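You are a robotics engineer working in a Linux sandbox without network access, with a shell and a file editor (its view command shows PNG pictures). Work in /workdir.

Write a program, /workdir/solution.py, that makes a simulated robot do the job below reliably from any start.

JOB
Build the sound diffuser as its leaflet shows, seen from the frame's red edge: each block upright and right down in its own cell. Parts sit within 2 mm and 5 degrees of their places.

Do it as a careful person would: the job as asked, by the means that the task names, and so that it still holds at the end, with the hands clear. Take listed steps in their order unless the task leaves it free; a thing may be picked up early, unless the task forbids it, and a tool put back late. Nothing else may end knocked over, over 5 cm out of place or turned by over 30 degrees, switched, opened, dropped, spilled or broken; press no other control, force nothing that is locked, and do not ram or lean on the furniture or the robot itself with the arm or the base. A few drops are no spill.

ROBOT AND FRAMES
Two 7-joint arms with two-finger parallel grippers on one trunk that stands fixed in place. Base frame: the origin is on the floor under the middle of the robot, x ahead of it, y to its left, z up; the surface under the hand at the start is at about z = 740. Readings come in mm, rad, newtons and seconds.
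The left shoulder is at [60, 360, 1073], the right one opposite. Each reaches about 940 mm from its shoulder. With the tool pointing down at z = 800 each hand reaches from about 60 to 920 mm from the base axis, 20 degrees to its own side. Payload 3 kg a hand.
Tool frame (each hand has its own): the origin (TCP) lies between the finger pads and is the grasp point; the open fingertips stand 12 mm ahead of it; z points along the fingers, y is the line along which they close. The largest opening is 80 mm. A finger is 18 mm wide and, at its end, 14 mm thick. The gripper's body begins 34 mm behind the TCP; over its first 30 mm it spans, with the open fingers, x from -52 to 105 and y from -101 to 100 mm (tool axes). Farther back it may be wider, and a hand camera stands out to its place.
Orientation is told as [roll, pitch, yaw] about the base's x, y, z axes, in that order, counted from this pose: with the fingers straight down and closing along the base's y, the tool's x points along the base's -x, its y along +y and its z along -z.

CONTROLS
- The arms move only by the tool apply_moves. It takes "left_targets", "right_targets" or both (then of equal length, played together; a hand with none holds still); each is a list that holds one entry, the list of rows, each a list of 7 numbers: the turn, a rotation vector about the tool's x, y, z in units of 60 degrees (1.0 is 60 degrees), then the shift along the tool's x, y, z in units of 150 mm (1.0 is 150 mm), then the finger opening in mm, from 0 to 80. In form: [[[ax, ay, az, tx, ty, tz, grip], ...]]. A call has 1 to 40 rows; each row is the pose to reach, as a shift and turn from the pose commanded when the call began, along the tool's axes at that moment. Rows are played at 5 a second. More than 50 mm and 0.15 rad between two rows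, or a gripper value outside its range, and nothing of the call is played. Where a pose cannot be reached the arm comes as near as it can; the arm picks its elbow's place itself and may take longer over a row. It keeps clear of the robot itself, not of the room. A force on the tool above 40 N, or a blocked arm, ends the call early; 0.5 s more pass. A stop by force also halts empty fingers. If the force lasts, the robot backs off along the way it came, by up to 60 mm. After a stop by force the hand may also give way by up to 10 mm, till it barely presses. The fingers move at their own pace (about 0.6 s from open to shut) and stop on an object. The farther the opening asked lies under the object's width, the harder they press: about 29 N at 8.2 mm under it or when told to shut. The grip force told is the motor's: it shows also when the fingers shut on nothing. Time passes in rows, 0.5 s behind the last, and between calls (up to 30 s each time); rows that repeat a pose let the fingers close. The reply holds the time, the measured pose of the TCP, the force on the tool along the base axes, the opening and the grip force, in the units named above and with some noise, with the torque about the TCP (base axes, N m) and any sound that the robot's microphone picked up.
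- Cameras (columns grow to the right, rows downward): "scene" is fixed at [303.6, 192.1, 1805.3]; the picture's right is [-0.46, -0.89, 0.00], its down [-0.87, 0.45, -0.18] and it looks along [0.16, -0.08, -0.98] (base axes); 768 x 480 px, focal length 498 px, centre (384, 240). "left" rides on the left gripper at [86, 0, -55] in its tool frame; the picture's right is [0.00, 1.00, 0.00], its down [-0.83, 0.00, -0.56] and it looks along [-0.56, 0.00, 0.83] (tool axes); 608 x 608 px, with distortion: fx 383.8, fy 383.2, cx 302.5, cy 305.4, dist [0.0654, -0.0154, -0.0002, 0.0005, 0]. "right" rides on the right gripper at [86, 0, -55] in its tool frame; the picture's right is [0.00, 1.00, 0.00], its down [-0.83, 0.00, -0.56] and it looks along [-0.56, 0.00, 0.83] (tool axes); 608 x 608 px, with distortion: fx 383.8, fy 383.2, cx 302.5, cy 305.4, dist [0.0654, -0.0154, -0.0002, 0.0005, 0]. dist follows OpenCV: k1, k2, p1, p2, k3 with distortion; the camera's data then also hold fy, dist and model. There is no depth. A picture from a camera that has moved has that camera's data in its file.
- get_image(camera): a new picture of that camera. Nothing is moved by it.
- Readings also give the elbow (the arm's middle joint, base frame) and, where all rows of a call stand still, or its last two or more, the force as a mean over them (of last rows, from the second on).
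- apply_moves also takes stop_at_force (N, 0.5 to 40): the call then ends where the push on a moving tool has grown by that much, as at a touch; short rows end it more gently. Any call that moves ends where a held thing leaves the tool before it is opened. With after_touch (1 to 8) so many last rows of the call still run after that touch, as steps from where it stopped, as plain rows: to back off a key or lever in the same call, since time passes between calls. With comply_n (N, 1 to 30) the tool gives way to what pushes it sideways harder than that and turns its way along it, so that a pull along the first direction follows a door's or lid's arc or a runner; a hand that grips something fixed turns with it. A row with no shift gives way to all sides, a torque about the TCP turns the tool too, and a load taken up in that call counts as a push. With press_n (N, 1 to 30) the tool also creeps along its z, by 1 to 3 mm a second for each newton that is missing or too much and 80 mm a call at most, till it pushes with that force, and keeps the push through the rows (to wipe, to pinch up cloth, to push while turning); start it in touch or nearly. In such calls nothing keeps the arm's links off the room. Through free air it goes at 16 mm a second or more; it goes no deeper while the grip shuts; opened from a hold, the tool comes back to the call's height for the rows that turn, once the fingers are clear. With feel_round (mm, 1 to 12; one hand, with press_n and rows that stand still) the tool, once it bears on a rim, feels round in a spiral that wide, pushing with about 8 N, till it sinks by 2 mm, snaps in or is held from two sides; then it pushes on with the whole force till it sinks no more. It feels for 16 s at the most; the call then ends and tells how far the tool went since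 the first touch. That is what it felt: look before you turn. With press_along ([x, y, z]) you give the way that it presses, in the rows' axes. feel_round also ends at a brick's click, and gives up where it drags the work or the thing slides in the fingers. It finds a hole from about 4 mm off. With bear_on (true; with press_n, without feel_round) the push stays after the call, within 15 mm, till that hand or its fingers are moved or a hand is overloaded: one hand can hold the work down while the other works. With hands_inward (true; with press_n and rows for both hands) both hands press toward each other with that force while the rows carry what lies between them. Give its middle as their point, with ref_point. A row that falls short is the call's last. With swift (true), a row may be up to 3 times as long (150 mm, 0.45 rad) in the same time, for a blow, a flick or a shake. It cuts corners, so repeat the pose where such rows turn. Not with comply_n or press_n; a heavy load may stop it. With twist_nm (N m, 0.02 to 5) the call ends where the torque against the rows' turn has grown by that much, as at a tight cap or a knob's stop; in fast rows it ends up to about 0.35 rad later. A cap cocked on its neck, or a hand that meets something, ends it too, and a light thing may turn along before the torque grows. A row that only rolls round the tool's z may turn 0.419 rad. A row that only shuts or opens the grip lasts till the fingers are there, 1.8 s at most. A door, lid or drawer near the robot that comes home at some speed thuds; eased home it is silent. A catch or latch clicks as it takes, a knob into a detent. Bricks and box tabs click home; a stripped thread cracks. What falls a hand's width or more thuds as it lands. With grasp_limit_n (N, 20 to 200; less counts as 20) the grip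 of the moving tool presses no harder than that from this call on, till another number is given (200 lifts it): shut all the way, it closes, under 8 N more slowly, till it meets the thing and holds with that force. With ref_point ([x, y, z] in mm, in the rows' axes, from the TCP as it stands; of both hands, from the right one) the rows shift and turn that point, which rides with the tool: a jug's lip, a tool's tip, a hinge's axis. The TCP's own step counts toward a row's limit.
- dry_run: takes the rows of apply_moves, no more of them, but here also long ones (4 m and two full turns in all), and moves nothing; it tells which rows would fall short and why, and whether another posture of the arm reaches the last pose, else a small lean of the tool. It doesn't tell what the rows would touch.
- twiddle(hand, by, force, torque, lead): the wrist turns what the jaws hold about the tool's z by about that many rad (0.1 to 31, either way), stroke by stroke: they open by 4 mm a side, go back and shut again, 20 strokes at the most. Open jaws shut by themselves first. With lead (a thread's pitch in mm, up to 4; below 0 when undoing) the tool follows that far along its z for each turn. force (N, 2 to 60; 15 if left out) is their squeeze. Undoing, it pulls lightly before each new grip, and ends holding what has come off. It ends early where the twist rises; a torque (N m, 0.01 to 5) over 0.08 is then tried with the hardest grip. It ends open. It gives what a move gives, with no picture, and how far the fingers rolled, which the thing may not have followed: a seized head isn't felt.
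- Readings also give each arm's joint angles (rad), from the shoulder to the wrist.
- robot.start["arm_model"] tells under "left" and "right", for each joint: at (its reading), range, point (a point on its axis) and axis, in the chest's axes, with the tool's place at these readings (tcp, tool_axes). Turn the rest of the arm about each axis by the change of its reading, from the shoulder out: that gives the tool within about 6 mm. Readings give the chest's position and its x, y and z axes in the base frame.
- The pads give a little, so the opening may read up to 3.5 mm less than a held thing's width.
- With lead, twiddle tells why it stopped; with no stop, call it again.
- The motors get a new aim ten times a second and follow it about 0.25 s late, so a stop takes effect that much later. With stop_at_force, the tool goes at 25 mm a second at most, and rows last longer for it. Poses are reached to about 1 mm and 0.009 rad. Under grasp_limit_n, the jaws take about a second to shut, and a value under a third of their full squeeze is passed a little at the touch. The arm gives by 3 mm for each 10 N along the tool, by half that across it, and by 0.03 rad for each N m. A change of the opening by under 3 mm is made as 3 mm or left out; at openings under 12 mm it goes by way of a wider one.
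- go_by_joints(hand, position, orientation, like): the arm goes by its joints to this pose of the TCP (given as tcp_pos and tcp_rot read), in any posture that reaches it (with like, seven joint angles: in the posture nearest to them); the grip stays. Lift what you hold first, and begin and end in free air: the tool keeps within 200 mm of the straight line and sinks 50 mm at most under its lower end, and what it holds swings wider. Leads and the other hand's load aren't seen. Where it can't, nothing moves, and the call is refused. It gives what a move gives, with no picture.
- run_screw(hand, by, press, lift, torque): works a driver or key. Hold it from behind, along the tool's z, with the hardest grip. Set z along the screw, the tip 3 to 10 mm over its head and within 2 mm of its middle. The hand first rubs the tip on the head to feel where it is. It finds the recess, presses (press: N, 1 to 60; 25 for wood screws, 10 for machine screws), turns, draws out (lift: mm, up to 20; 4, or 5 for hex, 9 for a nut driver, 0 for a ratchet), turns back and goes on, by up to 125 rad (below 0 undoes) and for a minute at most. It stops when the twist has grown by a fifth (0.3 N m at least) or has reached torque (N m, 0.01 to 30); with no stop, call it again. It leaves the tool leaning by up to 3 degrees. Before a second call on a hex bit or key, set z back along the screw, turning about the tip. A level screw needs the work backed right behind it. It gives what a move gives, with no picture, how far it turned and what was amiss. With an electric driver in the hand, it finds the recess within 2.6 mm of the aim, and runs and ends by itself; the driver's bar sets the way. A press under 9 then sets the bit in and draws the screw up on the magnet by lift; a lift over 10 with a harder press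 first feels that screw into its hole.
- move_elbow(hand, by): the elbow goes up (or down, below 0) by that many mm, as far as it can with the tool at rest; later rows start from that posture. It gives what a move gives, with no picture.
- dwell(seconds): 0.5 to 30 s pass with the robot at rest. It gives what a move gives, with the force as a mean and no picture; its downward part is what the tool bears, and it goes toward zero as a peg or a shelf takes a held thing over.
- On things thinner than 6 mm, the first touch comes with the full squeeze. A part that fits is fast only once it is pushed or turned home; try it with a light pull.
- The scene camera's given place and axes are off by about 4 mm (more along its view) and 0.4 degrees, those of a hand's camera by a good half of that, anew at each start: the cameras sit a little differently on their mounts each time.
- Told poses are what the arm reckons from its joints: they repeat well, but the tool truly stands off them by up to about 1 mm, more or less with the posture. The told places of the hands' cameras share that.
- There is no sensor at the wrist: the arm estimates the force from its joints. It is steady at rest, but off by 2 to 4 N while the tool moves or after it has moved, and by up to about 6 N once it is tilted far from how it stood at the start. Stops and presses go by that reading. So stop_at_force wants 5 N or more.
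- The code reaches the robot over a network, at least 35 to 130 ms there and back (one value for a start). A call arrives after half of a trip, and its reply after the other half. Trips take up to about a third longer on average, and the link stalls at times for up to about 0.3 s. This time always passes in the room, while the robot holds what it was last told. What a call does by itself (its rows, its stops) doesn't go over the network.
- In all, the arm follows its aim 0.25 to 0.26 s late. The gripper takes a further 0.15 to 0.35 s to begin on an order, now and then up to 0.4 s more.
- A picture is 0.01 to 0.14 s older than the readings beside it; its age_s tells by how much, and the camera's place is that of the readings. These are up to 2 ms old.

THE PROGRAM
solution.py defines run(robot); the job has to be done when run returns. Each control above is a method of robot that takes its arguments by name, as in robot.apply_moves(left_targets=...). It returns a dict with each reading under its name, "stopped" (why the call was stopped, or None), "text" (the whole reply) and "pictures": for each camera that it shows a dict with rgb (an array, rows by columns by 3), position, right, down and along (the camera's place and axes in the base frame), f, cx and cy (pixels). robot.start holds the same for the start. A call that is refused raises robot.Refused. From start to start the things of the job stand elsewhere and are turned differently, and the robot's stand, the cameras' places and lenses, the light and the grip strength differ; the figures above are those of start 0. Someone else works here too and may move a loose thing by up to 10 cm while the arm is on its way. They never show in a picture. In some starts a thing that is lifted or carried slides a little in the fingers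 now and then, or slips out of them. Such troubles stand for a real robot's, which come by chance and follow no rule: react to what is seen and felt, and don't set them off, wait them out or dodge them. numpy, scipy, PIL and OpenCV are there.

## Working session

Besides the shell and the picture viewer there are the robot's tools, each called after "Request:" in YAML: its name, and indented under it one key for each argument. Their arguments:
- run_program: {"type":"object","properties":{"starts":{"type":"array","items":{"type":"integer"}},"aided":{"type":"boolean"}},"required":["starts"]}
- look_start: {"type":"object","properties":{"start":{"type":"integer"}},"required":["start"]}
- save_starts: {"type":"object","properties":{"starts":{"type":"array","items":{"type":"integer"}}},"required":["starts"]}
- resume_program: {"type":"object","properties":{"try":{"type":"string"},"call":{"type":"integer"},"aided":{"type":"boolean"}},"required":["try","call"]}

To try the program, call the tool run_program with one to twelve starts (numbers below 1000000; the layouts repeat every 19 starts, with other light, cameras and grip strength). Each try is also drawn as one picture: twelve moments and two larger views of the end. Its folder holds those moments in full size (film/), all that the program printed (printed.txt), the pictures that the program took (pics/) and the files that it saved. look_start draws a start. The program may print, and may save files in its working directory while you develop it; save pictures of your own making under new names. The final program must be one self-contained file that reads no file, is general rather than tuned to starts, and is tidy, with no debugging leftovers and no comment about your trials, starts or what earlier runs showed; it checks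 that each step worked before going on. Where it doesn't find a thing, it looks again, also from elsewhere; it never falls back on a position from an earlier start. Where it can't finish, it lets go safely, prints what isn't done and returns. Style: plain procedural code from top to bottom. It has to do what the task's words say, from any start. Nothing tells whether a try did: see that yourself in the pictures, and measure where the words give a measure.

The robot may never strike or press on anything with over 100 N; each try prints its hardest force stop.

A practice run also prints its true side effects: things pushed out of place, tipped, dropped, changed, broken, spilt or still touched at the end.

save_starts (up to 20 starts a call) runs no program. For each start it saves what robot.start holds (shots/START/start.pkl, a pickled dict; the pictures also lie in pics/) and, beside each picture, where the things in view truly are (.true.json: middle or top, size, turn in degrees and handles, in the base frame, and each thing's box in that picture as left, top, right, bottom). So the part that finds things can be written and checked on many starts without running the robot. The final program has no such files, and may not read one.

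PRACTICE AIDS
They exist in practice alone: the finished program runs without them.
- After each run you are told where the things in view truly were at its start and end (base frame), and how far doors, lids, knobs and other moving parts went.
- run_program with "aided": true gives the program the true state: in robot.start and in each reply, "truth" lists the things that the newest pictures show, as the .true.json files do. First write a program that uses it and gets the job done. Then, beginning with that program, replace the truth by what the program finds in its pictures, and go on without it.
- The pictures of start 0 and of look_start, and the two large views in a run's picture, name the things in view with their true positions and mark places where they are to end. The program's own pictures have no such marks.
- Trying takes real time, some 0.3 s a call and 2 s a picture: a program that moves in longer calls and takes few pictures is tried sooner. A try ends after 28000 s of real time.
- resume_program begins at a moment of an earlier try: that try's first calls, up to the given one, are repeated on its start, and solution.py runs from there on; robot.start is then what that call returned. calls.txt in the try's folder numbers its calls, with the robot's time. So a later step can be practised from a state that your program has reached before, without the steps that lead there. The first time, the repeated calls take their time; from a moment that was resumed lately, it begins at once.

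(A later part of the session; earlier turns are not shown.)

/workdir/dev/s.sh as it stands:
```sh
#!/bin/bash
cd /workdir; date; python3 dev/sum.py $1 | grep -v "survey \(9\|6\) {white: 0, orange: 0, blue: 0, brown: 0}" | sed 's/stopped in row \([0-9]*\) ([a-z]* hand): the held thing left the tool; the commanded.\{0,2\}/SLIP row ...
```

Request:
run_program:
  starts: [1,2,3,4,5,12]
  aided: true

```text
start 1: the program ran to its end; ended at 437 s after 211 calls; force stops 0; side effects: none; picture: runs/025_start1/film.png
truly, at the start (base frame, mm): white diffuser block middle [480.0, -100.0, 768.0], turned -59.0 degrees; white diffuser block middle [486.0, -295.0, 768.0], turned -87.0 degrees; white diffuser block middle [458.0, 135.0, 768.0], turned -146.0 degrees; white diffuser block middle [486.0, -378.0, 768.0], turned -90.0 degrees; orange diffuser block middle [486.0, 18.0, 782.0], turned -87.0 degrees; orange diffuser block middle [496.0, -464.0, 782.0], turned -74.0 degrees; orange diffuser block middle [581.0, 136.0, 782.0], turned 178.0 degrees; orange diffuser block middle [561.0, -378.0, 782.0], turned -87.0 degrees; orange diffuser block middle [561.0, 18.0, 782.0], turned -94.0 degrees; blue diffuser block middle [561.0, -452.0, 796.0], turned -90.0 degrees; blue diffuser block middle [636.0, 92.0, 796.0], turned -87.0 degrees; blue diffuser block middle [636.0, -378.0, 796.0], turned -94.0 degrees; blue diffuser block middle [636.0, 18.0, 796.0], turned -90.0 degrees; blue diffuser block middle [636.0, -452.0, 796.0], turned -87.0 degrees; brown diffuser block middle [711.0, 92.0, 810.0], turned -94.0 degrees; brown diffuser block middle [711.0, -378.0, 810.0], turned -90.0 degrees
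truly, at the end (base frame, mm): white diffuser block middle [666.0, -159.0, 777.0], turned 0.0 degrees; white diffuser block middle [625.0, -200.0, 777.0], turned 0.0 degrees; white diffuser block middle [709.0, -116.0, 777.0], turned -180.0 degrees; white diffuser block middle [646.0, -310.0, 791.0], turned -154.0 degrees; orange diffuser block middle [486.0, 18.0, 782.0], turned -87.0 degrees; orange diffuser block middle [496.0, -464.0, 782.0], turned -74.0 degrees; orange diffuser block middle [581.0, 136.0, 782.0], turned 178.0 degrees; orange diffuser block middle [561.0, -378.0, 782.0], turned -87.0 degrees; orange diffuser block middle [561.0, 18.0, 782.0], turned -94.0 degrees; blue diffuser block middle [561.0, -452.0, 796.0], turned -90.0 degrees; blue diffuser block middle [636.0, 92.0, 796.0], turned -87.0 degrees; blue diffuser block middle [636.0, -378.0, 796.0], turned -94.0 degrees; blue diffuser block middle [636.0, 18.0, 796.0], turned -90.0 degrees; blue diffuser block middle [636.0, -452.0, 796.0], turned -87.0 degrees; brown diffuser block middle [711.0, 92.0, 810.0], turned -94.0 degrees; brown diffuser block middle [711.0, -378.0, 810.0], turned -90.0 degrees
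Not finished: no white block was found that a hand can take and set in. Cells still to fill, as (row from the red edge, column from the right): [(0, 0), (0, 1), (0, 3), (0, 4), (0, 5), (1, 0), (1, 1), (1, 2), (1, 4), (1, 5), (2, 0), (2, 1), (2, 2), (2, 3), (2, 5)]

start 2: the program ran to its end; ended at 1639 s after 1404 calls; force stops 0; side effects: none; picture: runs/025_start2/film.png
truly, at the start (base frame, mm): white diffuser block middle [325.0, 80.0, 768.0], turned 176.0 degrees; white diffuser block middle [346.0, -108.0, 768.0], turned -151.0 degrees; white diffuser block middle [290.0, 248.0, 768.0], turned 164.0 degrees; white diffuser block middle [347.0, -205.0, 768.0], turned 99.0 degrees; orange diffuser block middle [336.0, 168.0, 782.0], turned -87.0 degrees; orange diffuser block middle [336.0, -302.0, 782.0], turned -93.0 degrees; orange diffuser block middle [411.0, 242.0, 782.0], turned -90.0 degrees; orange diffuser block middle [411.0, -228.0, 782.0], turned -87.0 degrees; orange diffuser block middle [411.0, 168.0, 782.0], turned -94.0 degrees; blue diffuser block middle [411.0, -302.0, 796.0], turned -90.0 degrees; blue diffuser block middle [486.0, 242.0, 796.0], turned -87.0 degrees; blue diffuser block middle [486.0, -228.0, 796.0], turned -94.0 degrees; blue diffuser block middle [486.0, 168.0, 796.0], turned -90.0 degrees; blue diffuser block middle [486.0, -302.0, 796.0], turned -87.0 degrees; brown diffuser block middle [561.0, 242.0, 810.0], turned -94.0 degrees; brown diffuser block middle [561.0, -228.0, 810.0], turned -90.0 degrees
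truly, at the end (base frame, mm): white diffuser block middle [516.0, -9.0, 777.0], turned 90.0 degrees; white diffuser block middle [474.0, -51.0, 777.0], turned -179.0 degrees; white diffuser block middle [558.0, 34.0, 777.0], turned 90.0 degrees; orange diffuser block middle [517.0, -136.0, 791.0], turned -180.0 degrees; orange diffuser block middle [516.0, 75.0, 791.0], turned 179.0 degrees; orange diffuser block middle [474.0, -93.0, 791.0], turned -90.0 degrees; orange diffuser block middle [474.0, 33.0, 791.0], turned -90.0 degrees; blue diffuser block middle [559.0, -93.0, 805.0], turned -90.0 degrees; blue diffuser block middle [474.0, -9.0, 805.0], turned -90.0 degrees; blue diffuser block middle [516.0, -51.0, 805.0], turned -90.0 degrees; blue diffuser block middle [558.0, 76.0, 805.0], turned 0.0 degrees; blue diffuser block middle [474.0, -136.0, 805.0], turned -90.0 degrees; brown diffuser block middle [515.0, 34.0, 819.0], turned -91.0 degrees; brown diffuser block middle [558.0, -9.0, 819.0], turned -90.0 degrees; brown diffuser block middle [473.0, 75.0, 819.0], turned 0.0 degrees; brown diffuser block middle [516.0, -93.0, 819.0], turned -91.0 degrees
The diffuser is built.

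start 3: the program ran to its end; ended at 1080 s after 671 calls; force stops 0; side effects: none; picture: runs/025_start3/film.png
truly, at the start (base frame, mm): white diffuser block middle [436.0, 35.0, 768.0], turned -90.0 degrees; white diffuser block middle [436.0, -195.0, 768.0], turned -87.0 degrees; white diffuser block middle [417.0, 202.0, 768.0], turned -30.0 degrees; white diffuser block middle [436.0, -278.0, 768.0], turned -90.0 degrees; orange diffuser block middle [436.0, 118.0, 782.0], turned -87.0 degrees; orange diffuser block middle [436.0, -352.0, 782.0], turned -93.0 degrees; orange diffuser block middle [511.0, 192.0, 782.0], turned -90.0 degrees; orange diffuser block middle [500.0, -269.0, 782.0], turned -66.0 degrees; orange diffuser block middle [511.0, 118.0, 782.0], turned -94.0 degrees; blue diffuser block middle [511.0, -352.0, 796.0], turned -90.0 degrees; blue diffuser block middle [586.0, 192.0, 796.0], turned -87.0 degrees; blue diffuser block middle [586.0, -278.0, 796.0], turned -94.0 degrees; blue diffuser block middle [584.0, 98.0, 796.0], turned 79.0 degrees; blue diffuser block middle [586.0, -352.0, 796.0], turned -87.0 degrees; brown diffuser block middle [661.0, 192.0, 810.0], turned -94.0 degrees; brown diffuser block middle [661.0, -278.0, 810.0], turned -90.0 degrees
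truly, at the end (base frame, mm): white diffuser block middle [617.0, -59.0, 777.0], turned 180.0 degrees; white diffuser block middle [575.0, -100.0, 777.0], turned -180.0 degrees; white diffuser block middle [658.0, -16.0, 777.0], turned 90.0 degrees; white diffuser block middle [659.0, -185.0, 777.0], turned 1.0 degrees; orange diffuser block middle [659.0, -101.0, 791.0], turned -180.0 degrees; orange diffuser block middle [617.0, -186.0, 791.0], turned -90.0 degrees; orange diffuser block middle [617.0, 26.0, 791.0], turned 0.0 degrees; orange diffuser block middle [574.0, -143.0, 791.0], turned 0.0 degrees; orange diffuser block middle [575.0, -16.0, 791.0], turned -90.0 degrees; blue diffuser block middle [575.0, -185.0, 805.0], turned 0.0 degrees; blue diffuser block middle [659.0, 26.0, 805.0], turned -90.0 degrees; blue diffuser block middle [617.0, -101.0, 805.0], turned -90.0 degrees; blue diffuser block middle [574.0, -58.0, 805.0], turned 90.0 degrees; blue diffuser block middle [658.0, -144.0, 805.0], turned -90.0 degrees; brown diffuser block middle [574.0, 26.0, 819.0], turned -91.0 degrees; brown diffuser block middle [659.0, -59.0, 819.0], turned -90.0 degrees
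The diffuser is built.

start 4: the program ran to its end; ended at 1327 s after 821 calls; force stops 0; side effects: none; picture: runs/025_start4/film.png
truly, at the start (base frame, mm): white diffuser block middle [367.0, -87.0, 768.0], turned -8.0 degrees; white diffuser block middle [359.0, -266.0, 768.0], turned -119.0 degrees; white diffuser block middle [362.0, 136.0, 768.0], turned -166.0 degrees; white diffuser block middle [386.0, -378.0, 768.0], turned -90.0 degrees; orange diffuser block middle [386.0, 18.0, 782.0], turned -87.0 degrees; orange diffuser block middle [386.0, -452.0, 782.0], turned -93.0 degrees; orange diffuser block middle [461.0, 92.0, 782.0], turned -90.0 degrees; orange diffuser block middle [461.0, -378.0, 782.0], turned -87.0 degrees; orange diffuser block middle [462.0, 1.0, 782.0], turned -121.0 degrees; blue diffuser block middle [461.0, -452.0, 796.0], turned -90.0 degrees; blue diffuser block middle [536.0, 92.0, 796.0], turned -87.0 degrees; blue diffuser block middle [536.0, -378.0, 796.0], turned -94.0 degrees; blue diffuser block middle [536.0, 18.0, 796.0], turned -90.0 degrees; blue diffuser block middle [536.0, -452.0, 796.0], turned -87.0 degrees; brown diffuser block middle [611.0, 92.0, 810.0], turned -94.0 degrees; brown diffuser block middle [611.0, -378.0, 810.0], turned -90.0 degrees
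truly, at the end (base frame, mm): white diffuser block middle [566.0, -159.0, 777.0], turned 0.0 degrees; white diffuser block middle [524.0, -201.0, 777.0], turned -90.0 degrees; white diffuser block middle [609.0, -116.0, 777.0], turned -90.0 degrees; white diffuser block middle [609.0, -285.0, 777.0], turned 180.0 degrees; orange diffuser block middle [525.0, -117.0, 791.0], turned -90.0 degrees; orange diffuser block middle [566.0, -286.0, 791.0], turned -180.0 degrees; orange diffuser block middle [567.0, -74.0, 791.0], turned 0.0 degrees; orange diffuser block middle [524.0, -243.0, 791.0], turned -90.0 degrees; orange diffuser block middle [609.0, -201.0, 791.0], turned 180.0 degrees; blue diffuser block middle [525.0, -159.0, 805.0], turned 0.0 degrees; blue diffuser block middle [609.0, -75.0, 805.0], turned -90.0 degrees; blue diffuser block middle [694.0, -411.0, 759.0], turned 172.0 degrees; blue diffuser block middle [566.0, -201.0, 805.0], turned 0.0 degrees; blue diffuser block middle [524.0, -285.0, 805.0], turned -90.0 degrees; brown diffuser block middle [611.0, 92.0, 810.0], turned -94.0 degrees; brown diffuser block middle [611.0, -378.0, 810.0], turned -90.0 degrees
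Not finished: no blue block was found that a hand can take and set in. Cells still to fill, as (row from the red edge, column from the right): [(0, 5), (1, 1), (1, 4), (2, 1), (2, 3)]

start 5: the program crashed; ended at 1179 s after 778 calls; force stops 0; side effects: diffuser block is still touched; picture: runs/025_start5/film.png
truly, at the start (base frame, mm): white diffuser block middle [392.0, -123.0, 768.0], turned -65.0 degrees; white diffuser block middle [410.0, -239.0, 768.0], turned -128.0 degrees; white diffuser block middle [386.0, 92.0, 768.0], turned -93.0 degrees; white diffuser block middle [393.0, -352.0, 768.0], turned 48.0 degrees; orange diffuser block middle [386.0, 18.0, 782.0], turned -87.0 degrees; orange diffuser block middle [386.0, -452.0, 782.0], turned -94.0 degrees; orange diffuser block middle [461.0, 92.0, 782.0], turned -90.0 degrees; orange diffuser block middle [459.0, -356.0, 782.0], turned 75.0 degrees; orange diffuser block middle [461.0, 18.0, 782.0], turned -94.0 degrees; blue diffuser block middle [461.0, -452.0, 796.0], turned -90.0 degrees; blue diffuser block middle [536.0, 92.0, 796.0], turned -87.0 degrees; blue diffuser block middle [536.0, -378.0, 796.0], turned -94.0 degrees; blue diffuser block middle [536.0, 18.0, 796.0], turned -90.0 degrees; blue diffuser block middle [536.0, -452.0, 796.0], turned -87.0 degrees; brown diffuser block middle [611.0, 92.0, 810.0], turned -94.0 degrees; brown diffuser block middle [611.0, -378.0, 810.0], turned -90.0 degrees
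truly, at the end (base frame, mm): white diffuser block middle [566.0, -159.0, 777.0], turned 0.0 degrees; white diffuser block middle [524.0, -200.0, 777.0], turned -90.0 degrees; white diffuser block middle [608.0, -117.0, 777.0], turned 179.0 degrees; white diffuser block middle [609.0, -285.0, 777.0], turned 0.0 degrees; orange diffuser block middle [609.0, -201.0, 791.0], turned -90.0 degrees; orange diffuser block middle [567.0, -285.0, 791.0], turned 180.0 degrees; orange diffuser block middle [566.0, -74.0, 791.0], turned -1.0 degrees; orange diffuser block middle [525.0, -243.0, 791.0], turned 90.0 degrees; orange diffuser block middle [524.0, -117.0, 791.0], turned -90.0 degrees; blue diffuser block middle [525.0, -286.0, 805.0], turned 180.0 degrees; blue diffuser block middle [609.0, -75.0, 805.0], turned -90.0 degrees; blue diffuser block middle [609.0, -244.0, 805.0], turned -90.0 degrees; blue diffuser block middle [566.0, -201.0, 805.0], turned -90.0 degrees; blue diffuser block middle [525.0, -158.0, 805.0], turned -90.0 degrees; brown diffuser block middle [524.0, -74.0, 819.0], turned -90.0 degrees; brown diffuser block middle [612.0, -378.0, 810.0], turned -90.0 degrees
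Traceback (most recent call last):
  File "solution.py", line 1426, in run
    trouble = build(job)
  File "solution.py", line 1407, in build
    transfer_block(job, *transfer)
    ~~~~~~~~~~~~~~^^^^^^^^^^^^^^^^
  File "solution.py", line 1373, in transfer_block
    is_down, hold = set_down(job, hand, block, hold, goal)
                    ~~~~~~~~^^^^^^^^^^^^^^^^^^^^^^^^^^^^^^
  File "solution.py", line 1332, in set_down
    if blockers(job, block, goal, np.linalg.inv(hold), -2.0) != frozenset() or not travel(job, hand, goal @ np.linalg.inv(hold), [(hold, half)]):
                                                                                   ~~~~~~^^^^^^^^^^^^^^^^^^^^^^^^^^^^^^^^^^^^^^^^^^^^^^^^^^^^^^^
  File "solution.py", line 1462, in travel
    k = max(len(steps) - 2 - int(rng.integers(0, 8)), 4) if rng.random() < 0.8 else int(rng.integers(4, len(steps)))
                                                                                        ~~~~~~~~~~~~^^^^^^^^^^^^^^^
  File "numpy/random/_generator.pyx", line 677, in numpy.random._generator.Generator.integers
  File "numpy/random/_bounded_integers.pyx", line 1334, in numpy.random._bounded_integers._rand_int64
ValueError: low >= high

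start 12: the program ran to its end; ended at 1271 s after 773 calls; force stops 0; side effects: none; picture: runs/025_start12/film.png
truly, at the start (base frame, mm): white diffuser block middle [478.0, 54.0, 768.0], turned 11.0 degrees; white diffuser block middle [467.0, -160.0, 768.0], turned -43.0 degrees; white diffuser block middle [459.0, 196.0, 768.0], turned 108.0 degrees; white diffuser block middle [486.0, -278.0, 768.0], turned -90.0 degrees; orange diffuser block middle [486.0, 118.0, 782.0], turned -87.0 degrees; orange diffuser block middle [486.0, -352.0, 782.0], turned -94.0 degrees; orange diffuser block middle [561.0, 192.0, 782.0], turned -90.0 degrees; orange diffuser block middle [561.0, -278.0, 782.0], turned -87.0 degrees; orange diffuser block middle [561.0, 118.0, 782.0], turned -94.0 degrees; blue diffuser block middle [561.0, -352.0, 796.0], turned -90.0 degrees; blue diffuser block middle [636.0, 192.0, 796.0], turned -87.0 degrees; blue diffuser block middle [636.0, -278.0, 796.0], turned -94.0 degrees; blue diffuser block middle [636.0, 118.0, 796.0], turned -90.0 degrees; blue diffuser block middle [636.0, -352.0, 796.0], turned -87.0 degrees; brown diffuser block middle [711.0, 192.0, 810.0], turned -94.0 degrees; brown diffuser block middle [711.0, -278.0, 810.0], turned -90.0 degrees
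truly, at the end (base frame, mm): white diffuser block middle [666.0, -58.0, 777.0], turned -90.0 degrees; white diffuser block middle [624.0, -101.0, 777.0], turned 0.0 degrees; white diffuser block middle [707.0, -16.0, 777.0], turned 90.0 degrees; white diffuser block middle [709.0, -185.0, 777.0], turned -90.0 degrees; orange diffuser block middle [665.0, 26.0, 791.0], turned 0.0 degrees; orange diffuser block middle [666.0, -185.0, 791.0], turned -90.0 degrees; orange diffuser block middle [708.0, -101.0, 791.0], turned -180.0 degrees; orange diffuser block middle [624.0, -144.0, 791.0], turned -90.0 degrees; orange diffuser block middle [623.0, -16.0, 791.0], turned 0.0 degrees; blue diffuser block middle [708.0, -143.0, 805.0], turned -90.0 degrees; blue diffuser block middle [708.0, 26.0, 805.0], turned 0.0 degrees; blue diffuser block middle [666.0, -101.0, 805.0], turned -90.0 degrees; blue diffuser block middle [623.0, -59.0, 805.0], turned -90.0 degrees; blue diffuser block middle [624.0, -185.0, 805.0], turned -90.0 degrees; brown diffuser block middle [623.0, 26.0, 819.0], turned -90.0 degrees; brown diffuser block middle [707.0, -59.0, 819.0], turned 180.0 degrees
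The diffuser is built.
```

```bash
cd /workdir; dev/s.sh 025; grep -c elbow runs/025*/log.txt
```

```text
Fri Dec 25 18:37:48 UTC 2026
25_start1 transfers 4 downs 4 rim 1
 190.1 p39 DROP white [ 9.9 -118.9 128.7]
 246.4 p54 UNKNOWN white diffuser block [646.0, -310.0, 791.0] 0
 246.4 p54 survey 9 {white: 1, orange: 0, blue: 0, brown: 0}
 319.5 p68 UNKNOWN white diffuser block [646.0, -310.0, 791.0] 0
 319.5 p68 survey 17 {white: 1, orange: 0, blue: 0, brown: 0}
 408.1 p82 UNKNOWN white diffuser block [646.0, -310.0, 791.0] 0
 408.1 p82 survey 25 {white: 1, orange: 0, blue: 0, brown: 0}
25_start2 transfers 32 downs 27 rim 2
 84.2 p23 DROP white [-90.4 -42.8 52.5]
 115.9 p33 found white [387.4 -88.3 768.7] yaw 20 lean 0 sh 0.86 False
 176.5 p45 DROP white [-210.7 267. 121.7]
 215.1 p55 found white [291.6 248.4 768.7] yaw 74 lean 0 sh 0.86 False
 230.2 p57 DROP white [ 13.5 88.6 124.4]
 271.3 p67 found white [517. 80.9 789.5] yaw 89 lean 36 sh 0.92 True
 276.8 p67 T right white [517. 80.9 789.5] yaw 89 lean 36 g [ 7. 0. 14.] yaw 77 tilt 15 to (([320.8, -43.1, 768.7]), 0) 0
 467.0 p100 DROP orange [-11.6 120.5 147.2]
 489.2 p106 move ended right [-3.1 0.8 -2.7] 0.22
 497.2 p109 found orange [493.4 138.5 787.1] yaw 3 lean 40 sh 0.96 True
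 497.2 p109 found blue [485. 249.3 798.1] yaw 3 lean 9 sh 0.75 True
 497.2 p109 found blue [485.1 195.2 799.2] yaw 3 lean 31 sh 0.93 True
 497.2 p109 T left orange [493.4 138.5 787.1] yaw 3 lean 40 g [-19. 0. 28.] yaw -88 tilt 90 to (([320.6, 136.9, 769.7]), 90) -90
 550.4 p115 T left blue [485.1 195.2 799.2] yaw 3 lean 31 g [14. 0. 42.] yaw -87 tilt 30 to (([320.4, 256.9, 796.7]), 0) 0
 567.4 p121 hold 0.41 SLID 0.95 0 5 [ 2.8 -0.7 1.5] [ 0.6 -0.5 0.6]
 575.1 p123 T left blue [485. 249.3 798.1] yaw 3 lean 9 g [ 0. 0. 35.] yaw 3 tilt 0 to (([320.9, -73.1, 796.7]), 0) 0
 578.0 p124 look blue [484.4 247.7 796.4] yaw 90 lean 8 sh 0.52 [-0.7 -1.5 -1.7]
 600.0 p130 found blue [485.1 241.6 796.7] yaw 2 lean 0 sh 0.92 False
 613.1 p132 DROP orange [-105.8 -197.6 156. ]
 637.2 p141 found orange [ 410.6 -228.6 782.1] yaw 3 lean 0 sh 0.96 False
 668.7 p147 T left orange [321.2 137.2 769.7] yaw 0 lean 90 g [-14. 0. 0.] yaw -90 tilt 30 to (([ 321. , -163.1, 782.7]), 0) 0
 673.3 p148 look orange [320.3 136.2 769.7] yaw 1 lean 90 sh 0.58 [-0.9 -1. 0. ]
 691.2 p151 hold 0.55 SLID 0.86 -6 10 [ 5.3 -0. 5.8] [-0. -7.6 0. ]
 699.8 p152 move ended left [ -11.9 -411.4 -95.1] 30.1
 702.8 p152 move ended left [ -11.9 -411.4 -95.1] 30.1
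 715.3 p154 move ended left [ -12.4 -411.2 -95.1] 30.1
 722.9 p154 move ended right [-3.3 0.7 -4. ] 0.57
 725.0 p155 move ended left [ -12.1 -411.1 -95.2] 30.1
 752.9 p159 move ended left [ -12.2 -411.2 -95.2] 30.1
 755.9 p159 move ended left [ -12.2 -411.2 -95.2] 30.1
 768.0 p161 move ended left [ -12.2 -411.2 -95.2] 30.1
 775.8 p162 move ended left [ -12.1 -411.2 -95.2] 30.1
 790.9 p164 move ended left [ -12.2 -411.3 -95.2] 30.1
 793.9 p164 move ended left [ -12.2 -411.3 -95.2] 30.1
 796.8 p164 move ended left [ -12.2 -411.3 -95.2] 30.1
 806.8 p166 move ended left [ -12.2 -411.2 -95.2] 30.1
 814.3 p167 move ended left [ -12.1 -411.2 -95.2] 30.1
 830.9 p169 move ended left [ -12.1 -411.2 -95.2] 30.1
 833.8 p169 move ended left [ -12.1 -411.2 -95.2] 30.1
 836.9 p169 move ended left [ -12.1 -411.2 -95.2] 30.1
 839.9 p169 move ended left [ -12.1 -411.2 -95.2] 30.1
 842.8 p169 move ended left [ -12.1 -411.2 -95.2] 30.1
 845.8 p169 move ended left [ -12.1 -411.2 -95.2] 30.1
 848.8 p169 move ended left [ -12.1 -411.2 -95.2] 30.1
 859.9 p171 move ended left [ -12.1 -411.2 -95.2] 30.1
 866.7 p172 move ended left [ -12.1 -411.2 -95.2] 30.1
 882.1 p174 move ended left [ -12.1 -411.2 -95.2] 30.1
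 885.1 p174 move ended left [ -12.1 -411.2 -95.2] 30.1
 888.1 p174 move ended left [ -12.1 -411.2 -95.2] 30.1
 891.1 p174 move ended left [ -12.1 -411.2 -95.2] 30.1
 894.0 p174 move ended left [ -12.1 -411.2 -95.2] 30.1
 897.0 p174 move ended left [ -12.1 -411.2 -95.2] 30.1
 900.0 p174 move ended left [ -12.1 -411.2 -95.2] 30.1
 903.0 p174 move ended left [ -12.1 -411.2 -95.2] 30.1
 909.5 p174 move ended left [ -12.1 -411.2 -95.2] 30.1
 912.5 p174 move ended left [ -12.2 -411.2 -95.2] 30.1
 915.5 p174 move ended left [ -12.2 -411.2 -95.2] 30.1
 918.5 p174 move ended left [ -12.1 -411.2 -95.2] 30.1
 921.5 p174 move ended left [ -12.1 -411.2 -95.2] 30.1
 924.5 p174 move ended left [ -12.1 -411.2 -95.2] 30.1
 927.4 p174 move ended left [ -12.2 -411.2 -95.2] 30.1
 930.4 p174 move ended left [ -12.1 -411.2 -95.2] 30.1
 933.4 p174 move ended left [ -12.1 -411.2 -95.2] 30.1
 936.5 p174 move ended left [ -12.2 -411.2 -95.2] 30.1
 939.5 p174 move ended left [ -12.1 -411.2 -95.2] 30.1
 942.4 p174 move ended left [ -12.1 -411.2 -95.2] 30.1
 945.4 p174 move ended left [ -12.2 -411.2 -95.2] 30.1
 948.4 p174 move ended left [ -12.1 -411.2 -95.2] 30.1
 951.4 p174 move ended left [ -12.1 -411.2 -95.2] 30.1
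 954.4 p174 move ended left [ -12.1 -411.2 -95.2] 30.1
 957.4 p174 move ended left [ -12.1 -411.2 -95.2] 30.1
 960.3 p174 move ended left [ -12.2 -411.2 -95.2] 30.1
 963.3 p174 move ended left [ -12.2 -411.2 -95.2] 30.1
 966.3 p174 move ended left [ -12.1 -411.2 -95.2] 30.1
 969.2 p174 move ended left [ -12.2 -411.2 -95.2] 30.1
 972.2 p174 move ended left [ -12.2 -411.2 -95.2] 30.1
 975.2 p174 move ended left [ -12.1 -411.2 -95.2] 30.1
 978.2 p174 move ended left [ -12.1 -411.2 -95.2] 30.1
 981.2 p174 move ended left [ -12.1 -411.2 -95.2] 30.1
 984.3 p174 move ended left [ -12.2 -411.2 -95.2] 30.1
 987.3 p174 move ended left [ -12.1 -411.2 -95.2] 30.1
 990.4 p174 move ended left [ -12.1 -411.2 -95.2] 30.1
 993.7 p174 move ended left [ -12.1 -411.2 -95.2] 30.1
 996.7 p174 move ended left [ -12.1 -411.2 -95.2] 30.1
 999.7 p174 move ended left [ -12.1 -411.2 -95.2] 30.1
1002.6 p174 move ended left [ -12.2 -411.2 -95.2] 30.1
1005.6 p174 move ended left [ -12.2 -411.2 -95.2] 30.1
1008.6 p174 move ended left [ -12.1 -411.2 -95.2] 30.1
1011.6 p174 move ended left [ -12.2 -411.2 -95.2] 30.1
1014.5 p174 move ended left [ -12.2 -411.2 -95.2] 30.1
1017.5 p174 move ended left [ -12.2 -411.2 -95.2] 30.1
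1020.5 p174 move ended left [ -12.1 -411.2 -95.2] 30.1
1023.5 p174 move ended left [ -12.2 -411.2 -95.2] 30.1
1026.5 p174 move ended left [ -12.2 -411.2 -95.2] 30.1
1029.5 p174 move ended left [ -12.2 -411.2 -95.2] 30.1
1032.5 p174 move ended left [ -12.1 -411.2 -95.2] 30.1
1035.5 p174 move ended left [ -12.2 -411.2 -95.2] 30.1
1038.4 p174 move ended left [ -12.2 -411.2 -95.2] 30.1
1041.4 p174 move ended left [ -12.2 -411.2 -95.2] 30.1
1044.4 p174 move ended left [ -12.1 -411.2 -95.2] 30.1
1047.4 p174 move ended left [ -12.1 -411.2 -95.2] 30.1
1050.3 p174 move ended left [ -12.2 -411.2 -95.2] 30.1
1053.3 p174 move ended left [ -12.2 -411.2 -95.2] 30.1
1056.3 p174 move ended left [ -12.2 -411.2 -95.2] 30.1
1059.3 p174 move ended left [ -12.2 -411.2 -95.2] 30.1
1062.3 p174 move ended left [ -12.1 -411.2 -95.2] 30.1
1065.3 p174 move ended left [ -12.2 -411.2 -95.2] 30.1
1068.2 p174 move ended left [ -12.2 -411.2 -95.2] 30.1
1071.3 p174 move ended left [ -12.2 -411.2 -95.2] 30.1
1074.3 p174 move ended left [ -12.1 -411.2 -95.2] 30.1
1077.4 p174 move ended left [ -12.1 -411.2 -95.2] 30.1
1080.4 p174 move ended left [ -12.2 -411.2 -95.2] 30.1
1083.6 p174 move ended left [ -12.1 -411.2 -95.2] 30.1
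1086.5 p174 move ended left [ -12.2 -411.2 -95.2] 30.1
1089.5 p174 move ended left [ -12.1 -411.2 -95.2] 30.1
1092.6 p174 move ended left [ -12.2 -411.2 -95.2] 30.1
1095.5 p174 move ended left [ -12.2 -411.2 -95.2] 30.1
1098.5 p174 move ended left [ -12.2 -411.2 -95.2] 30.1
1101.5 p174 move ended left [ -12.1 -411.2 -95.2] 30.1
1104.5 p174 move ended left [ -12.2 -411.2 -95.2] 30.1
1107.5 p174 move ended left [ -12.1 -411.2 -95.2] 30.1
1110.5 p174 move ended left [ -12.1 -411.2 -95.2] 30.1
1113.4 p174 move ended left [ -12.1 -411.2 -95.2] 30.1
1116.4 p174 move ended left [ -12.1 -411.2 -95.2] 30.1
1119.4 p174 move ended left [ -12.2 -411.2 -95.2] 30.1
1122.4 p174 move ended left [ -12.1 -411.2 -95.2] 30.1
1125.5 p174 move ended left [ -12.2 -411.2 -95.2] 30.1
1128.4 p174 move ended left [ -12.2 -411.2 -95.2] 30.1
1131.5 p174 move ended left [ -12.1 -411.2 -95.2] 30.1
1134.6 p174 move ended left [ -12.2 -411.2 -95.2] 30.1
1137.7 p174 move ended left [ -12.1 -411.2 -95.2] 30.1
1140.8 p174 move ended left [ -12.2 -411.2 -95.2] 30.1
1143.8 p174 move ended left [ -12.2 -411.2 -95.2] 30.1
1146.8 p174 move ended left [ -12.1 -411.2 -95.2] 30.1
1149.7 p174 move ended left [ -12.2 -411.2 -95.2] 30.1
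1152.7 p174 move ended left [ -12.2 -411.2 -95.2] 30.1
1155.7 p174 move ended left [ -12.1 -411.2 -95.2] 30.1
1158.7 p174 move ended left [ -12.2 -411.2 -95.2] 30.1
1161.6 p174 move ended left [ -12.2 -411.2 -95.2] 30.1
1164.6 p174 move ended left [ -12.1 -411.2 -95.2] 30.1
1167.7 p174 move ended left [ -12.2 -411.2 -95.2] 30.1
1170.7 p174 move ended left [ -12.2 -411.2 -95.2] 30.1
1173.9 p174 move ended left [ -12.1 -411.2 -95.2] 30.1
1176.9 p174 move ended left [ -12.1 -411.2 -95.2] 30.1
1180.1 p174 move ended left [ -12.2 -411.2 -95.2] 30.1
1183.1 p174 move ended left [ -12.1 -411.2 -95.2] 30.1
1186.0 p174 move ended left [ -12.2 -411.2 -95.2] 30.1
1189.2 p174 move ended left [ -12.1 -411.2 -95.2] 30.1
1192.2 p174 move ended left [ -12.2 -411.2 -95.2] 30.1
1195.2 p174 move ended left [ -12.2 -411.2 -95.2] 30.1
1198.2 p174 move ended left [ -12.1 -411.2 -95.2] 30.1
1201.2 p174 move ended left [ -12.1 -411.2 -95.2] 30.1
1204.2 p174 move ended left [ -12.2 -411.2 -95.2] 30.1
1207.8 p174 move ended left [ -12.2 -411.2 -95.2] 30.1
1210.8 p174 move ended left [ -12.2 -411.2 -95.2] 30.1
1213.8 p174 move ended left [ -12.1 -411.2 -95.2] 30.1
1216.8 p174 move ended left [ -12.1 -411.2 -95.2] 30.1
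1219.8 p174 move ended left [ -12.1 -411.2 -95.2] 30.1
1222.8 p174 move ended left [ -12.1 -411.2 -95.2] 30.1
1225.9 p174 move ended left [ -12.2 -411.2 -95.2] 30.1
1228.8 p174 move ended left [ -12.1 -411.2 -95.2] 30.1
1232.0 p174 move ended left [ -12.1 -411.2 -95.2] 30.1
1234.9 p174 move ended left [ -12.2 -411.2 -95.2] 30.1
1237.9 p174 move ended left [ -12.1 -411.2 -95.2] 30.1
1240.9 p174 move ended left [ -12.1 -411.2 -95.2] 30.1
1243.8 p174 move ended left [ -12.2 -411.2 -95.2] 30.1
1246.8 p174 move ended left [ -12.1 -411.2 -95.2] 30.1
1249.8 p174 move ended left [ -12.1 -411.2 -95.2] 30.1
1253.0 p174 move ended left [ -12.2 -411.2 -95.2] 30.1
1256.0 p174 move ended left [ -12.1 -411.2 -95.2] 30.1
1259.0 p174 move ended left [ -12.2 -411.2 -95.2] 30.1
1262.0 p174 move ended left [ -12.1 -411.2 -95.2] 30.1
1265.1 p174 move ended left [ -12.2 -411.2 -95.2] 30.1
1268.1 p174 move ended left [ -12.2 -411.2 -95.2] 30.1
1271.1 p174 move ended left [ -12.1 -411.2 -95.2] 30.1
1274.1 p174 move ended left [ -12.1 -411.2 -95.2] 30.1
1277.1 p174 move ended left [ -12.1 -411.2 -95.2] 30.1
1283.4 p175 move ended left [ -12.3 -411.2 -95. ] 30.1
1287.9 p176 move ended left [ -12.4 -411.3 -95.1] 30.1
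1454.9 p207 DROP brown [ 5. 81.2 238.1]
1485.0 p216 found brown [505.8 153. 769.7] yaw 86 lean 90 sh 0.97 True
1485.0 p216 UNKNOWN brown diffuser block [467.0, 76.0, 821.0] 8
1485.0 p216 T right brown [473.4 75.7 819.7] yaw 0 lean 0 g [ 0. 0. 49.] yaw 0 tilt 0 to (([ 411.2, -313. , 810.7]), 0) 0
1501.4 p216 move ended right [-4.2 0.2 -0.6] 0.41
1501.4 p217 look brown [468. 76.3 819.7] yaw 0 lean 0 sh 0.56 [-5.4 0.6 0. ]
1504.0 p218 look brown [467.2 75.8 819.7] yaw 90 lean 0 sh 0.51 [-0.8 -0.4 0. ]
1511.8 p219 hold 0.41 SLID 0.97 0 0 [-0.8 -0.1 -1.2] [ 0.1 -8. 0.1]
1522.8 p221 T left brown [505.8 153. 769.7] yaw 86 lean 90 g [-14. 0. -49.] yaw -4 tilt 60 to (([320.4, 226.9, 810.7]), 0) 0
25_start3 transfers 29 downs 27 rim 4
 118.7 p28 DROP white [-43.2 -21.6 83.2]
 163.1 p38 found white [ 509. -122.3 769.7] yaw 0 lean 90 sh 0.82 True
 163.1 p38 T left white [ 509. -122.3 769.7] yaw 0 lean 90 g [-14. 0. 14.] yaw 0 tilt 60 to (([421. , -32.5, 768.7]), 0) 0
 180.5 p41 hold 0.65 SLID 0.87 -6 10 [-1.2 0. 1. ] [-0. -1.5 0. ]
 200.5 p46 look white [419.7 -32.1 768.7] yaw 2 lean 0 sh -0.27 [ 0.1 0.7 -0. ]
 226.5 p53 found white [459. 20.2 768.7] yaw 89 lean 0 sh 0.88 False
 286.5 p63 T right brown [ 660.2 -278.3 810.7] yaw 1 lean 0 g [ 0. 0. 49.] yaw 1 tilt 0 to (([421.3, 207.5, 810.7]), 0) 0
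 437.3 p91 DROP orange [-116.4 -188.6 130.5]
 467.6 p100 found orange [ 499.9 -268. 781.8] yaw 23 lean 0 sh 0.92 False
 486.0 p102 DROP orange [ -86.1 -137.8 131.1]
 518.6 p111 found orange [ 516.8 -238.3 781.6] yaw 39 lean 0 sh 0.96 False
 557.5 p116 T right brown [420. 205.6 810.7] yaw 1 lean 0 g [ 0. 0. 49.] yaw 1 tilt 0 to (([ 420.6, -302.5, 810.7]), 0) 0
 648.3 p133 DROP blue [ -49.3 -122. 175. ]
 676.0 p142 found blue [ 553.7 -296.1 769.6] yaw 78 lean 90 sh 0.92 True
 691.9 p142 T right blue [ 586.6 -352.4 796.7] yaw 2 lean 0 g [ 0. 0. 35.] yaw 2 tilt 8 to (([481.2, 87.4, 796.7]), 0) 0
 706.4 p144 DROP blue [-134.8 167. 156.1]
 733.1 p153 found blue [485.5 63.9 796.6] yaw 90 lean 0 sh 0.83 False
 741.5 p153 T right blue [ 553.7 -296.1 769.7] yaw 78 lean 90 g [-14. -0. -42.] yaw 78 tilt 90 to (([ 420.9, -122.5, 769.7]), 90) 9
 873.1 p176 T right blue [ 420.7 -121.6 769.7] yaw 89 lean 90 g [ -7. -0. -13.] yaw 89 tilt 45 to (([421.3, 177.5, 796.7]), 0) 0
 877.2 p177 look blue [ 421. -121.5 769.7] yaw 89 lean 90 sh 0.52 [ 0.3 0.1 -0. ]
25_start4 transfers 26 downs 21 rim 3
 120.6 p28 DROP white [-0.6 21.7 82.7]
 175.8 p40 found white [ 535.1 -147.1 790.4] yaw 14 lean 0 sh 0.80 True
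 218.6 p47 look white [363.2 135.8 768.4] yaw 14 lean 0 sh 0.54 [ 0.5 -0.5 0. ]
 445.5 p85 DROP blue [-104.8 -271.9 155. ]
 476.5 p94 found blue [ 461. -506.6 783.6] yaw 1 lean 69 sh 0.92 True
 506.7 p94 T right blue [ 461. -506.6 783.6] yaw 1 lean 69 g [ 0. 0. 35.] yaw -89 tilt 8 to (([371.1, 47.1, 796.4]), 0) 0
 542.3 p101 found blue [ 460.6 -506.5 783.1] yaw 1 lean 69 sh 0.88 True
 562.0 p101 T right blue [ 460.6 -506.5 783.1] yaw 1 lean 69 g [-7. 0. 13.] yaw -89 tilt 45 to (([371.1, 47.1, 796.4]), 0) 0
 603.7 p109 DROP blue [-15.4 88.7 155.3]
 631.0 p115 move ended left [ 2.9 1.3 -4.4] 0.7
 634.5 p118 found blue [481.8 -67.4 787.8] yaw 34 lean 69 sh 0.92 True
 634.5 p118 T left blue [481.8 -67.4 787.8] yaw 34 lean 69 g [-7. 0. 35.] yaw 34 tilt 60 to (([ 370.9, -132.9, 796.4]), 0) 0
 678.3 p124 move ended left [ 27.7 -569.9 -96.2] 60.04
 681.8 p124 move ended left [ 27.8 -568.1 -96.5] 60.04
 695.0 p126 move ended left [ 27.8 -566.9 -96.4] 60.04
 702.8 p127 move ended left [ 27.9 -565.7 -96.6] 60.04
 722.5 p129 move ended left [ 28.7 -563.3 -96.7] 60.04
 725.8 p129 move ended left [ 28.6 -560.6 -96.7] 59.92
 729.3 p129 move ended left [ 28.7 -556.4 -95.8] 59.92
 740.4 p131 move ended left [ 28.9 -552.4 -95.8] 59.92
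 743.6 p131 move ended right SLIP row 8  -72.5 -135. -16.9] 3.54
 746.6 p131 move ended left [ 29.7 -548. -95.7] 59.92
 752.3 p132 move ended left [ 30.5 -545.3 -95.4] 59.92
 758.3 p133 move ended left [ 30.6 -541.7 -95.2] 59.92
 764.2 p134 move ended left [ 31.3 -538.7 -95.5] 59.92
 770.1 p135 move ended left [ 31.8 -535.4 -95.5] 59.92
 775.1 p136 move ended left [ 32. -532.1 -95.6] 59.93
 789.2 p140 found blue [ 536.6 -379.6 796.4] yaw 86 lean 0 sh 0.91 False
 871.5 p152 DROP blue [ 34. -80.2 200.5]
 898.4 p161 found blue [ 692.9 -411.9 759.4] yaw 84 lean 90 sh 0.97 True
 931.5 p163 DROP blue [ 41.6 105.5 203.7]
 960.9 p172 found blue [691.7 -37.5 765.4] yaw 80 lean 82 sh 0.97 True
 960.9 p172 T right brown [611.2 17.8 810.4] yaw 4 lean 0 g [ 0. 0. 49.] yaw 4 tilt 0 to (([ 370.6, -462.9, 810.4]), 0) 0
 997.2 p177 T right blue [691.7 -37.5 765.4] yaw 80 lean 82 g [-7. 0. 13.] yaw -10 tilt 90 to (([371.1, 77.1, 769.4]), 90) 90
1032.1 p182 T left blue [372.1 77.3 769.4] yaw 90 lean 90 g [-7. 0. 13.] yaw -90 tilt 45 to (([371.1, 77.1, 796.4]), 0) 0
1064.3 p187 move ended left [ 28.3 -395.2 -114.4] 44.85
1067.9 p187 move ended left [ 29.1 -391.4 -114.2] 44.86
1071.3 p187 move ended left [ 30.1 -387.5 -113.2] 44.75
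1074.5 p187 move ended left [ 30.5 -384.2 -113.3] 44.64
1078.2 p187 move ended left [ 31.7 -380.3 -112.4] 45.0
1081.5 p187 move ended left [ 32.7 -377.1 -112.5] 45.0
1084.7 p187 move ended left [ 32.6 -373.6 -112.7] 45.0
1092.0 p187 move ended right [-0.2 -3.7 -3.1] 1.39
1098.3 p188 move ended left [ 33.2 -360.5 -112.4] 44.65
1104.7 p189 move ended left [ 34. -356.5 -112.2] 44.98
1108.6 p189 move ended right [-0.6 1.3 4. ] 0.56
1111.0 p190 move ended left [ 34.5 -352.1 -112.1] 44.98
1119.5 p191 move ended left [-48.3 143.5 -43.1] 56.37
1122.8 p192 move ended left [-39. 12.5 -33.9] 61.37
1126.4 p193 move ended left [-52.7 -28. -20.1] 50.08
1126.4 p194 survey 6 {white: 0, orange: 0, blue: 1, brown: 0}
1141.1 p194 move ended left [ 31.4 108.8 39.7] 60.1
1143.6 p195 move ended left [ 61.9 -110.3 23.3] 54.45
1146.6 p196 move ended left [-86.7 -12.9 11.7] 56.37
1148.9 p197 move ended left [-36.2 78.5 19.4] 58.29
1153.4 p198 move ended left [ 87. -246.1 -47.5] 27.49
1159.0 p199 move ended left [ 79.7 -225.6 -45.4] 27.59
1165.4 p200 move ended left [ 73.1 -207. -43.8] 28.13
1170.5 p201 move ended left [ 69.9 -195.7 -43.4] 28.15
1172.1 p202 UNKNOWN blue diffuser block [370.0, 78.0, 796.0] 180
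1172.1 p202 survey 14 {white: 0, orange: 0, blue: 1, brown: 0}
1195.9 p202 move ended left [ 66.3 -184.9 -42.2] 28.82
1200.3 p203 move ended left [ 62.9 -174.7 -41.4] 28.82
1204.7 p204 move ended left [ 60. -164.9 -40.2] 29.07
1209.8 p205 move ended left [ 56.6 -155.8 -40.5] 29.33
1219.2 p206 move ended left [-62. 202.2 52.3] 54.15
1222.4 p207 move ended left [37.4 39.3 -2.4] 43.78
1224.8 p208 move ended left [-277.9 1.5 1.1] 54.25
1228.0 p209 move ended left [-189.1 218.4 -10.9] 38.3
1228.0 p210 found blue [369.9 76.4 796.4] yaw 89 lean 0 sh 0.86 True
1228.0 p210 survey 22 {white: 0, orange: 0, blue: 0, brown: 0}
1263.0 p210 move ended left [ 74.3 -321.5 -72.1] 24.11
1265.3 p210 move ended left [ 69.1 -299.7 -69.3] 24.42
1277.8 p212 move ended left [ 64.9 -281. -67.2] 24.69
1285.4 p213 move ended left [ 62. -268. -65.1] 24.8
1302.2 p215 move ended left [ 59.5 -257.4 -63.6] 24.8
1307.0 p216 move ended left [ 57.5 -246.2 -62.1] 25.17
1311.1 p217 move ended left [ 55.6 -236. -61.2] 25.37
1317.7 p218 move ended left [-79.6 387.4 -38.8] 43.45
1320.1 p219 move ended left [-71. 236. -33.2] 48.86
1322.4 p220 move ended left [-124. 147.7 -36. ] 38.51
1327.0 p221 move ended left [ 77. -280.6 -49.8] 26.85
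25_start5 transfers 31 downs 20 rim 0
 90.2 p23 DROP white [-52.3 31.4 53.5]
 123.8 p33 found white [ 470. -141.5 768.2] yaw 8 lean 0 sh 0.86 False
 135.2 p35 move ended left SLIP row 7  [-46.2 8.3 0.2] 3.97
 177.9 p45 found white [ 455.6 -153. 769.2] yaw 81 lean 90 sh 0.89 True
 177.9 p45 T right white [ 455.6 -153. 769.2] yaw 81 lean 90 g [-7. 0. 0.] yaw -9 tilt 90 to (([ 400.9, -102.6, 769.2]), 90) 90
 217.2 p53 move ended right SLIP row 5 -93.5 -31.1 0.4] 31.28
 257.9 p63 found white [ 409.8 -238.6 768.2] yaw 52 lean 0 sh 0.91 False
 317.0 p76 DROP white [-165.5 260.2 127.1]
 356.9 p86 found white [388.8 92.1 768.2] yaw 86 lean 0 sh 0.86 False
 370.9 p88 DROP white [ 14.2 90.1 127.8]
 408.9 p98 found white [550.3 -60.9 790.2] yaw 89 lean 0 sh 0.82 False
 426.5 p101 move ended right SLIP row 12 -27.8 28.9 1.2] 44.35
 493.9 p117 UNKNOWN white diffuser block [586.0, -92.0, 791.0] 1
 493.9 p117 survey 9 {white: 1, orange: 0, blue: 0, brown: 0}
 537.6 p126 found white [586.4 -91.1 790.2] yaw 5 lean 0 sh 0.86 False
 537.6 p126 survey 17 {white: 0, orange: 0, blue: 0, brown: 0}
 556.6 p130 hold 0.49 SLID 0.94 0 0 [ 2.4 0.4 -1.5] [-0. 0.8 0.2]
 568.6 p132 T right white [ 399.2 -101.7 769.2] yaw 0 lean 90 g [-14. 0. 14.] yaw 90 tilt 60 to (([ 370.8, -222.6, 768.2]), 0) 90
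 744.6 p166 DROP orange [-49.3 -77.8 136. ]
 770.7 p172 move ended left [-2.8 -0.6 3.3] 0.71
 775.2 p175 found orange [ 498.3 -286.9 804.2] yaw 85 lean 0 sh 0.94 False
 793.9 p177 move ended right SLIP row 4 -24.8 -43.9 -8. ] 5.27
 818.4 p186 found orange [ 498.2 -284. 804.2] yaw 84 lean 0 sh 0.95 False
 859.3 p193 DROP blue [ -84.6 -241.9 175.7]
 884.6 p202 found blue [ 516. -490.2 769.2] yaw 55 lean 90 sh 0.92 True
 900.5 p202 T right blue [ 536.7 -449.1 796.2] yaw 87 lean 0 g [ 0. 0. 39.] yaw -3 tilt 8 to (([371.1, 77.4, 796.2]), 0) 0
 923.9 p207 T right blue [ 535.3 -377.7 796.2] yaw 86 lean 0 g [ 0. 0. 35.] yaw -4 tilt 0 to (([371. , -42.6, 796.2]), 0) 0
 946.0 p212 T right blue [ 516. -490.2 769.2] yaw 55 lean 90 g [-14. 0. 35.] yaw -35 tilt 60 to (([ 370.8, -192.6, 796.2]), 0) 0
 964.0 p216 move ended right [ 56.3 -154.4 -27. ] 91.82
 964.0 p216 FALLBACK True [ 370.8 -162.6 796.2] 0.0
1113.4 p246 move ended right SLIP row 4  2.3 -218.4 -62.6] 0.25
1135.8 p252 move ended left [-4. -1.1 -3.6] 0.47
1140.7 p255 found brown [ 611.3 -377.5 810.2] yaw 90 lean 0 sh 0.94 False
25_start12 transfers 29 downs 23 rim 2
 161.5 p36 T right brown [ 710.1 -278. 810.6] yaw 1 lean 0 g [ 0. 0. 49.] yaw 1 tilt 0 to (([471.1, 207.3, 810.6]), 0) 0
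 177.0 p38 DROP brown [-178.2 252.9 203.6]
 206.6 p47 found orange [583.9 191.8 785.8] yaw 3 lean 39 sh 0.96 True
 206.6 p47 found brown [517.1 240.1 792.1] yaw 60 lean 69 sh 0.89 True
 206.6 p47 T left orange [583.9 191.8 785.8] yaw 3 lean 39 g [-14. 0. 28.] yaw 3 tilt 45 to (([ 470.7, -122.7, 782.6]), 0) 0
 260.9 p52 T left brown [517.1 240.1 792.1] yaw 60 lean 69 g [-14. 0. 49.] yaw 60 tilt 30 to (([500.8, -2.7, 810.6]), 0) 0
 309.3 p59 DROP white [ 28.5 -111.5 129.4]
 381.1 p78 UNKNOWN white diffuser block [670.0, -198.0, 791.0] 1
 381.1 p78 survey 9 {white: 1, orange: 0, blue: 0, brown: 0}
 470.8 p97 UNKNOWN white diffuser block [670.0, -198.0, 791.0] 1
 470.8 p97 survey 17 {white: 1, orange: 0, blue: 0, brown: 0}
 514.6 p106 found white [ 670.4 -197.9 790.6] yaw 75 lean 0 sh 0.89 False
 514.6 p106 survey 25 {white: 0, orange: 0, blue: 0, brown: 0}
 682.8 p135 DROP orange [-75. 144.5 147.8]
 709.1 p144 found orange [574.1 73.2 781.6] yaw 2 lean 0 sh 0.95 False
 783.7 p156 DROP blue [ -21.1 -144.7 183.9]
 813.4 p165 found blue [ 639.1 -257.4 796.5] yaw 86 lean 0 sh 0.95 False
 826.8 p166 move ended left [-2.4 -1.4 -3. ] 0.47
 924.0 p183 DROP blue [ 41.1 104.2 159.3]
 950.1 p192 found blue [717.4 35.1 814.1] yaw 2 lean 19 sh 0.97 True
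 966.1 p192 T left blue [717.4 35.1 814.1] yaw 2 lean 19 g [ 0. 0. 39.] yaw -91 tilt 8 to (([471. , 177.3, 796.6]), 0) 0
1019.7 p204 DROP brown [ 44.4 272.2 147.7]
1046.8 p213 found brown [711.1 193.2 810.5] yaw 87 lean 0 sh 0.97 False
1119.0 p225 DROP brown [ 44.4 272.9 178.8]
1145.7 p234 found brown [712.3 193. 810.5] yaw 87 lean 0 sh 0.98 False
1186.1 p241 move ended left SLIP row 8  [ 44.5 133.6 -6.1] 3.78
1211.5 p250 found brown [709.9 118.6 810.6] yaw 3 lean 0 sh 0.98 False
1264.2 p261 move ended right [-4.1 2. 0.1] 0.28
runs/025_start1/log.txt:1
runs/025_start12/log.txt:7
runs/025_start2/log.txt:167
runs/025_start3/log.txt:10
runs/025_start4/log.txt:41
runs/025_start5/log.txt:32
```

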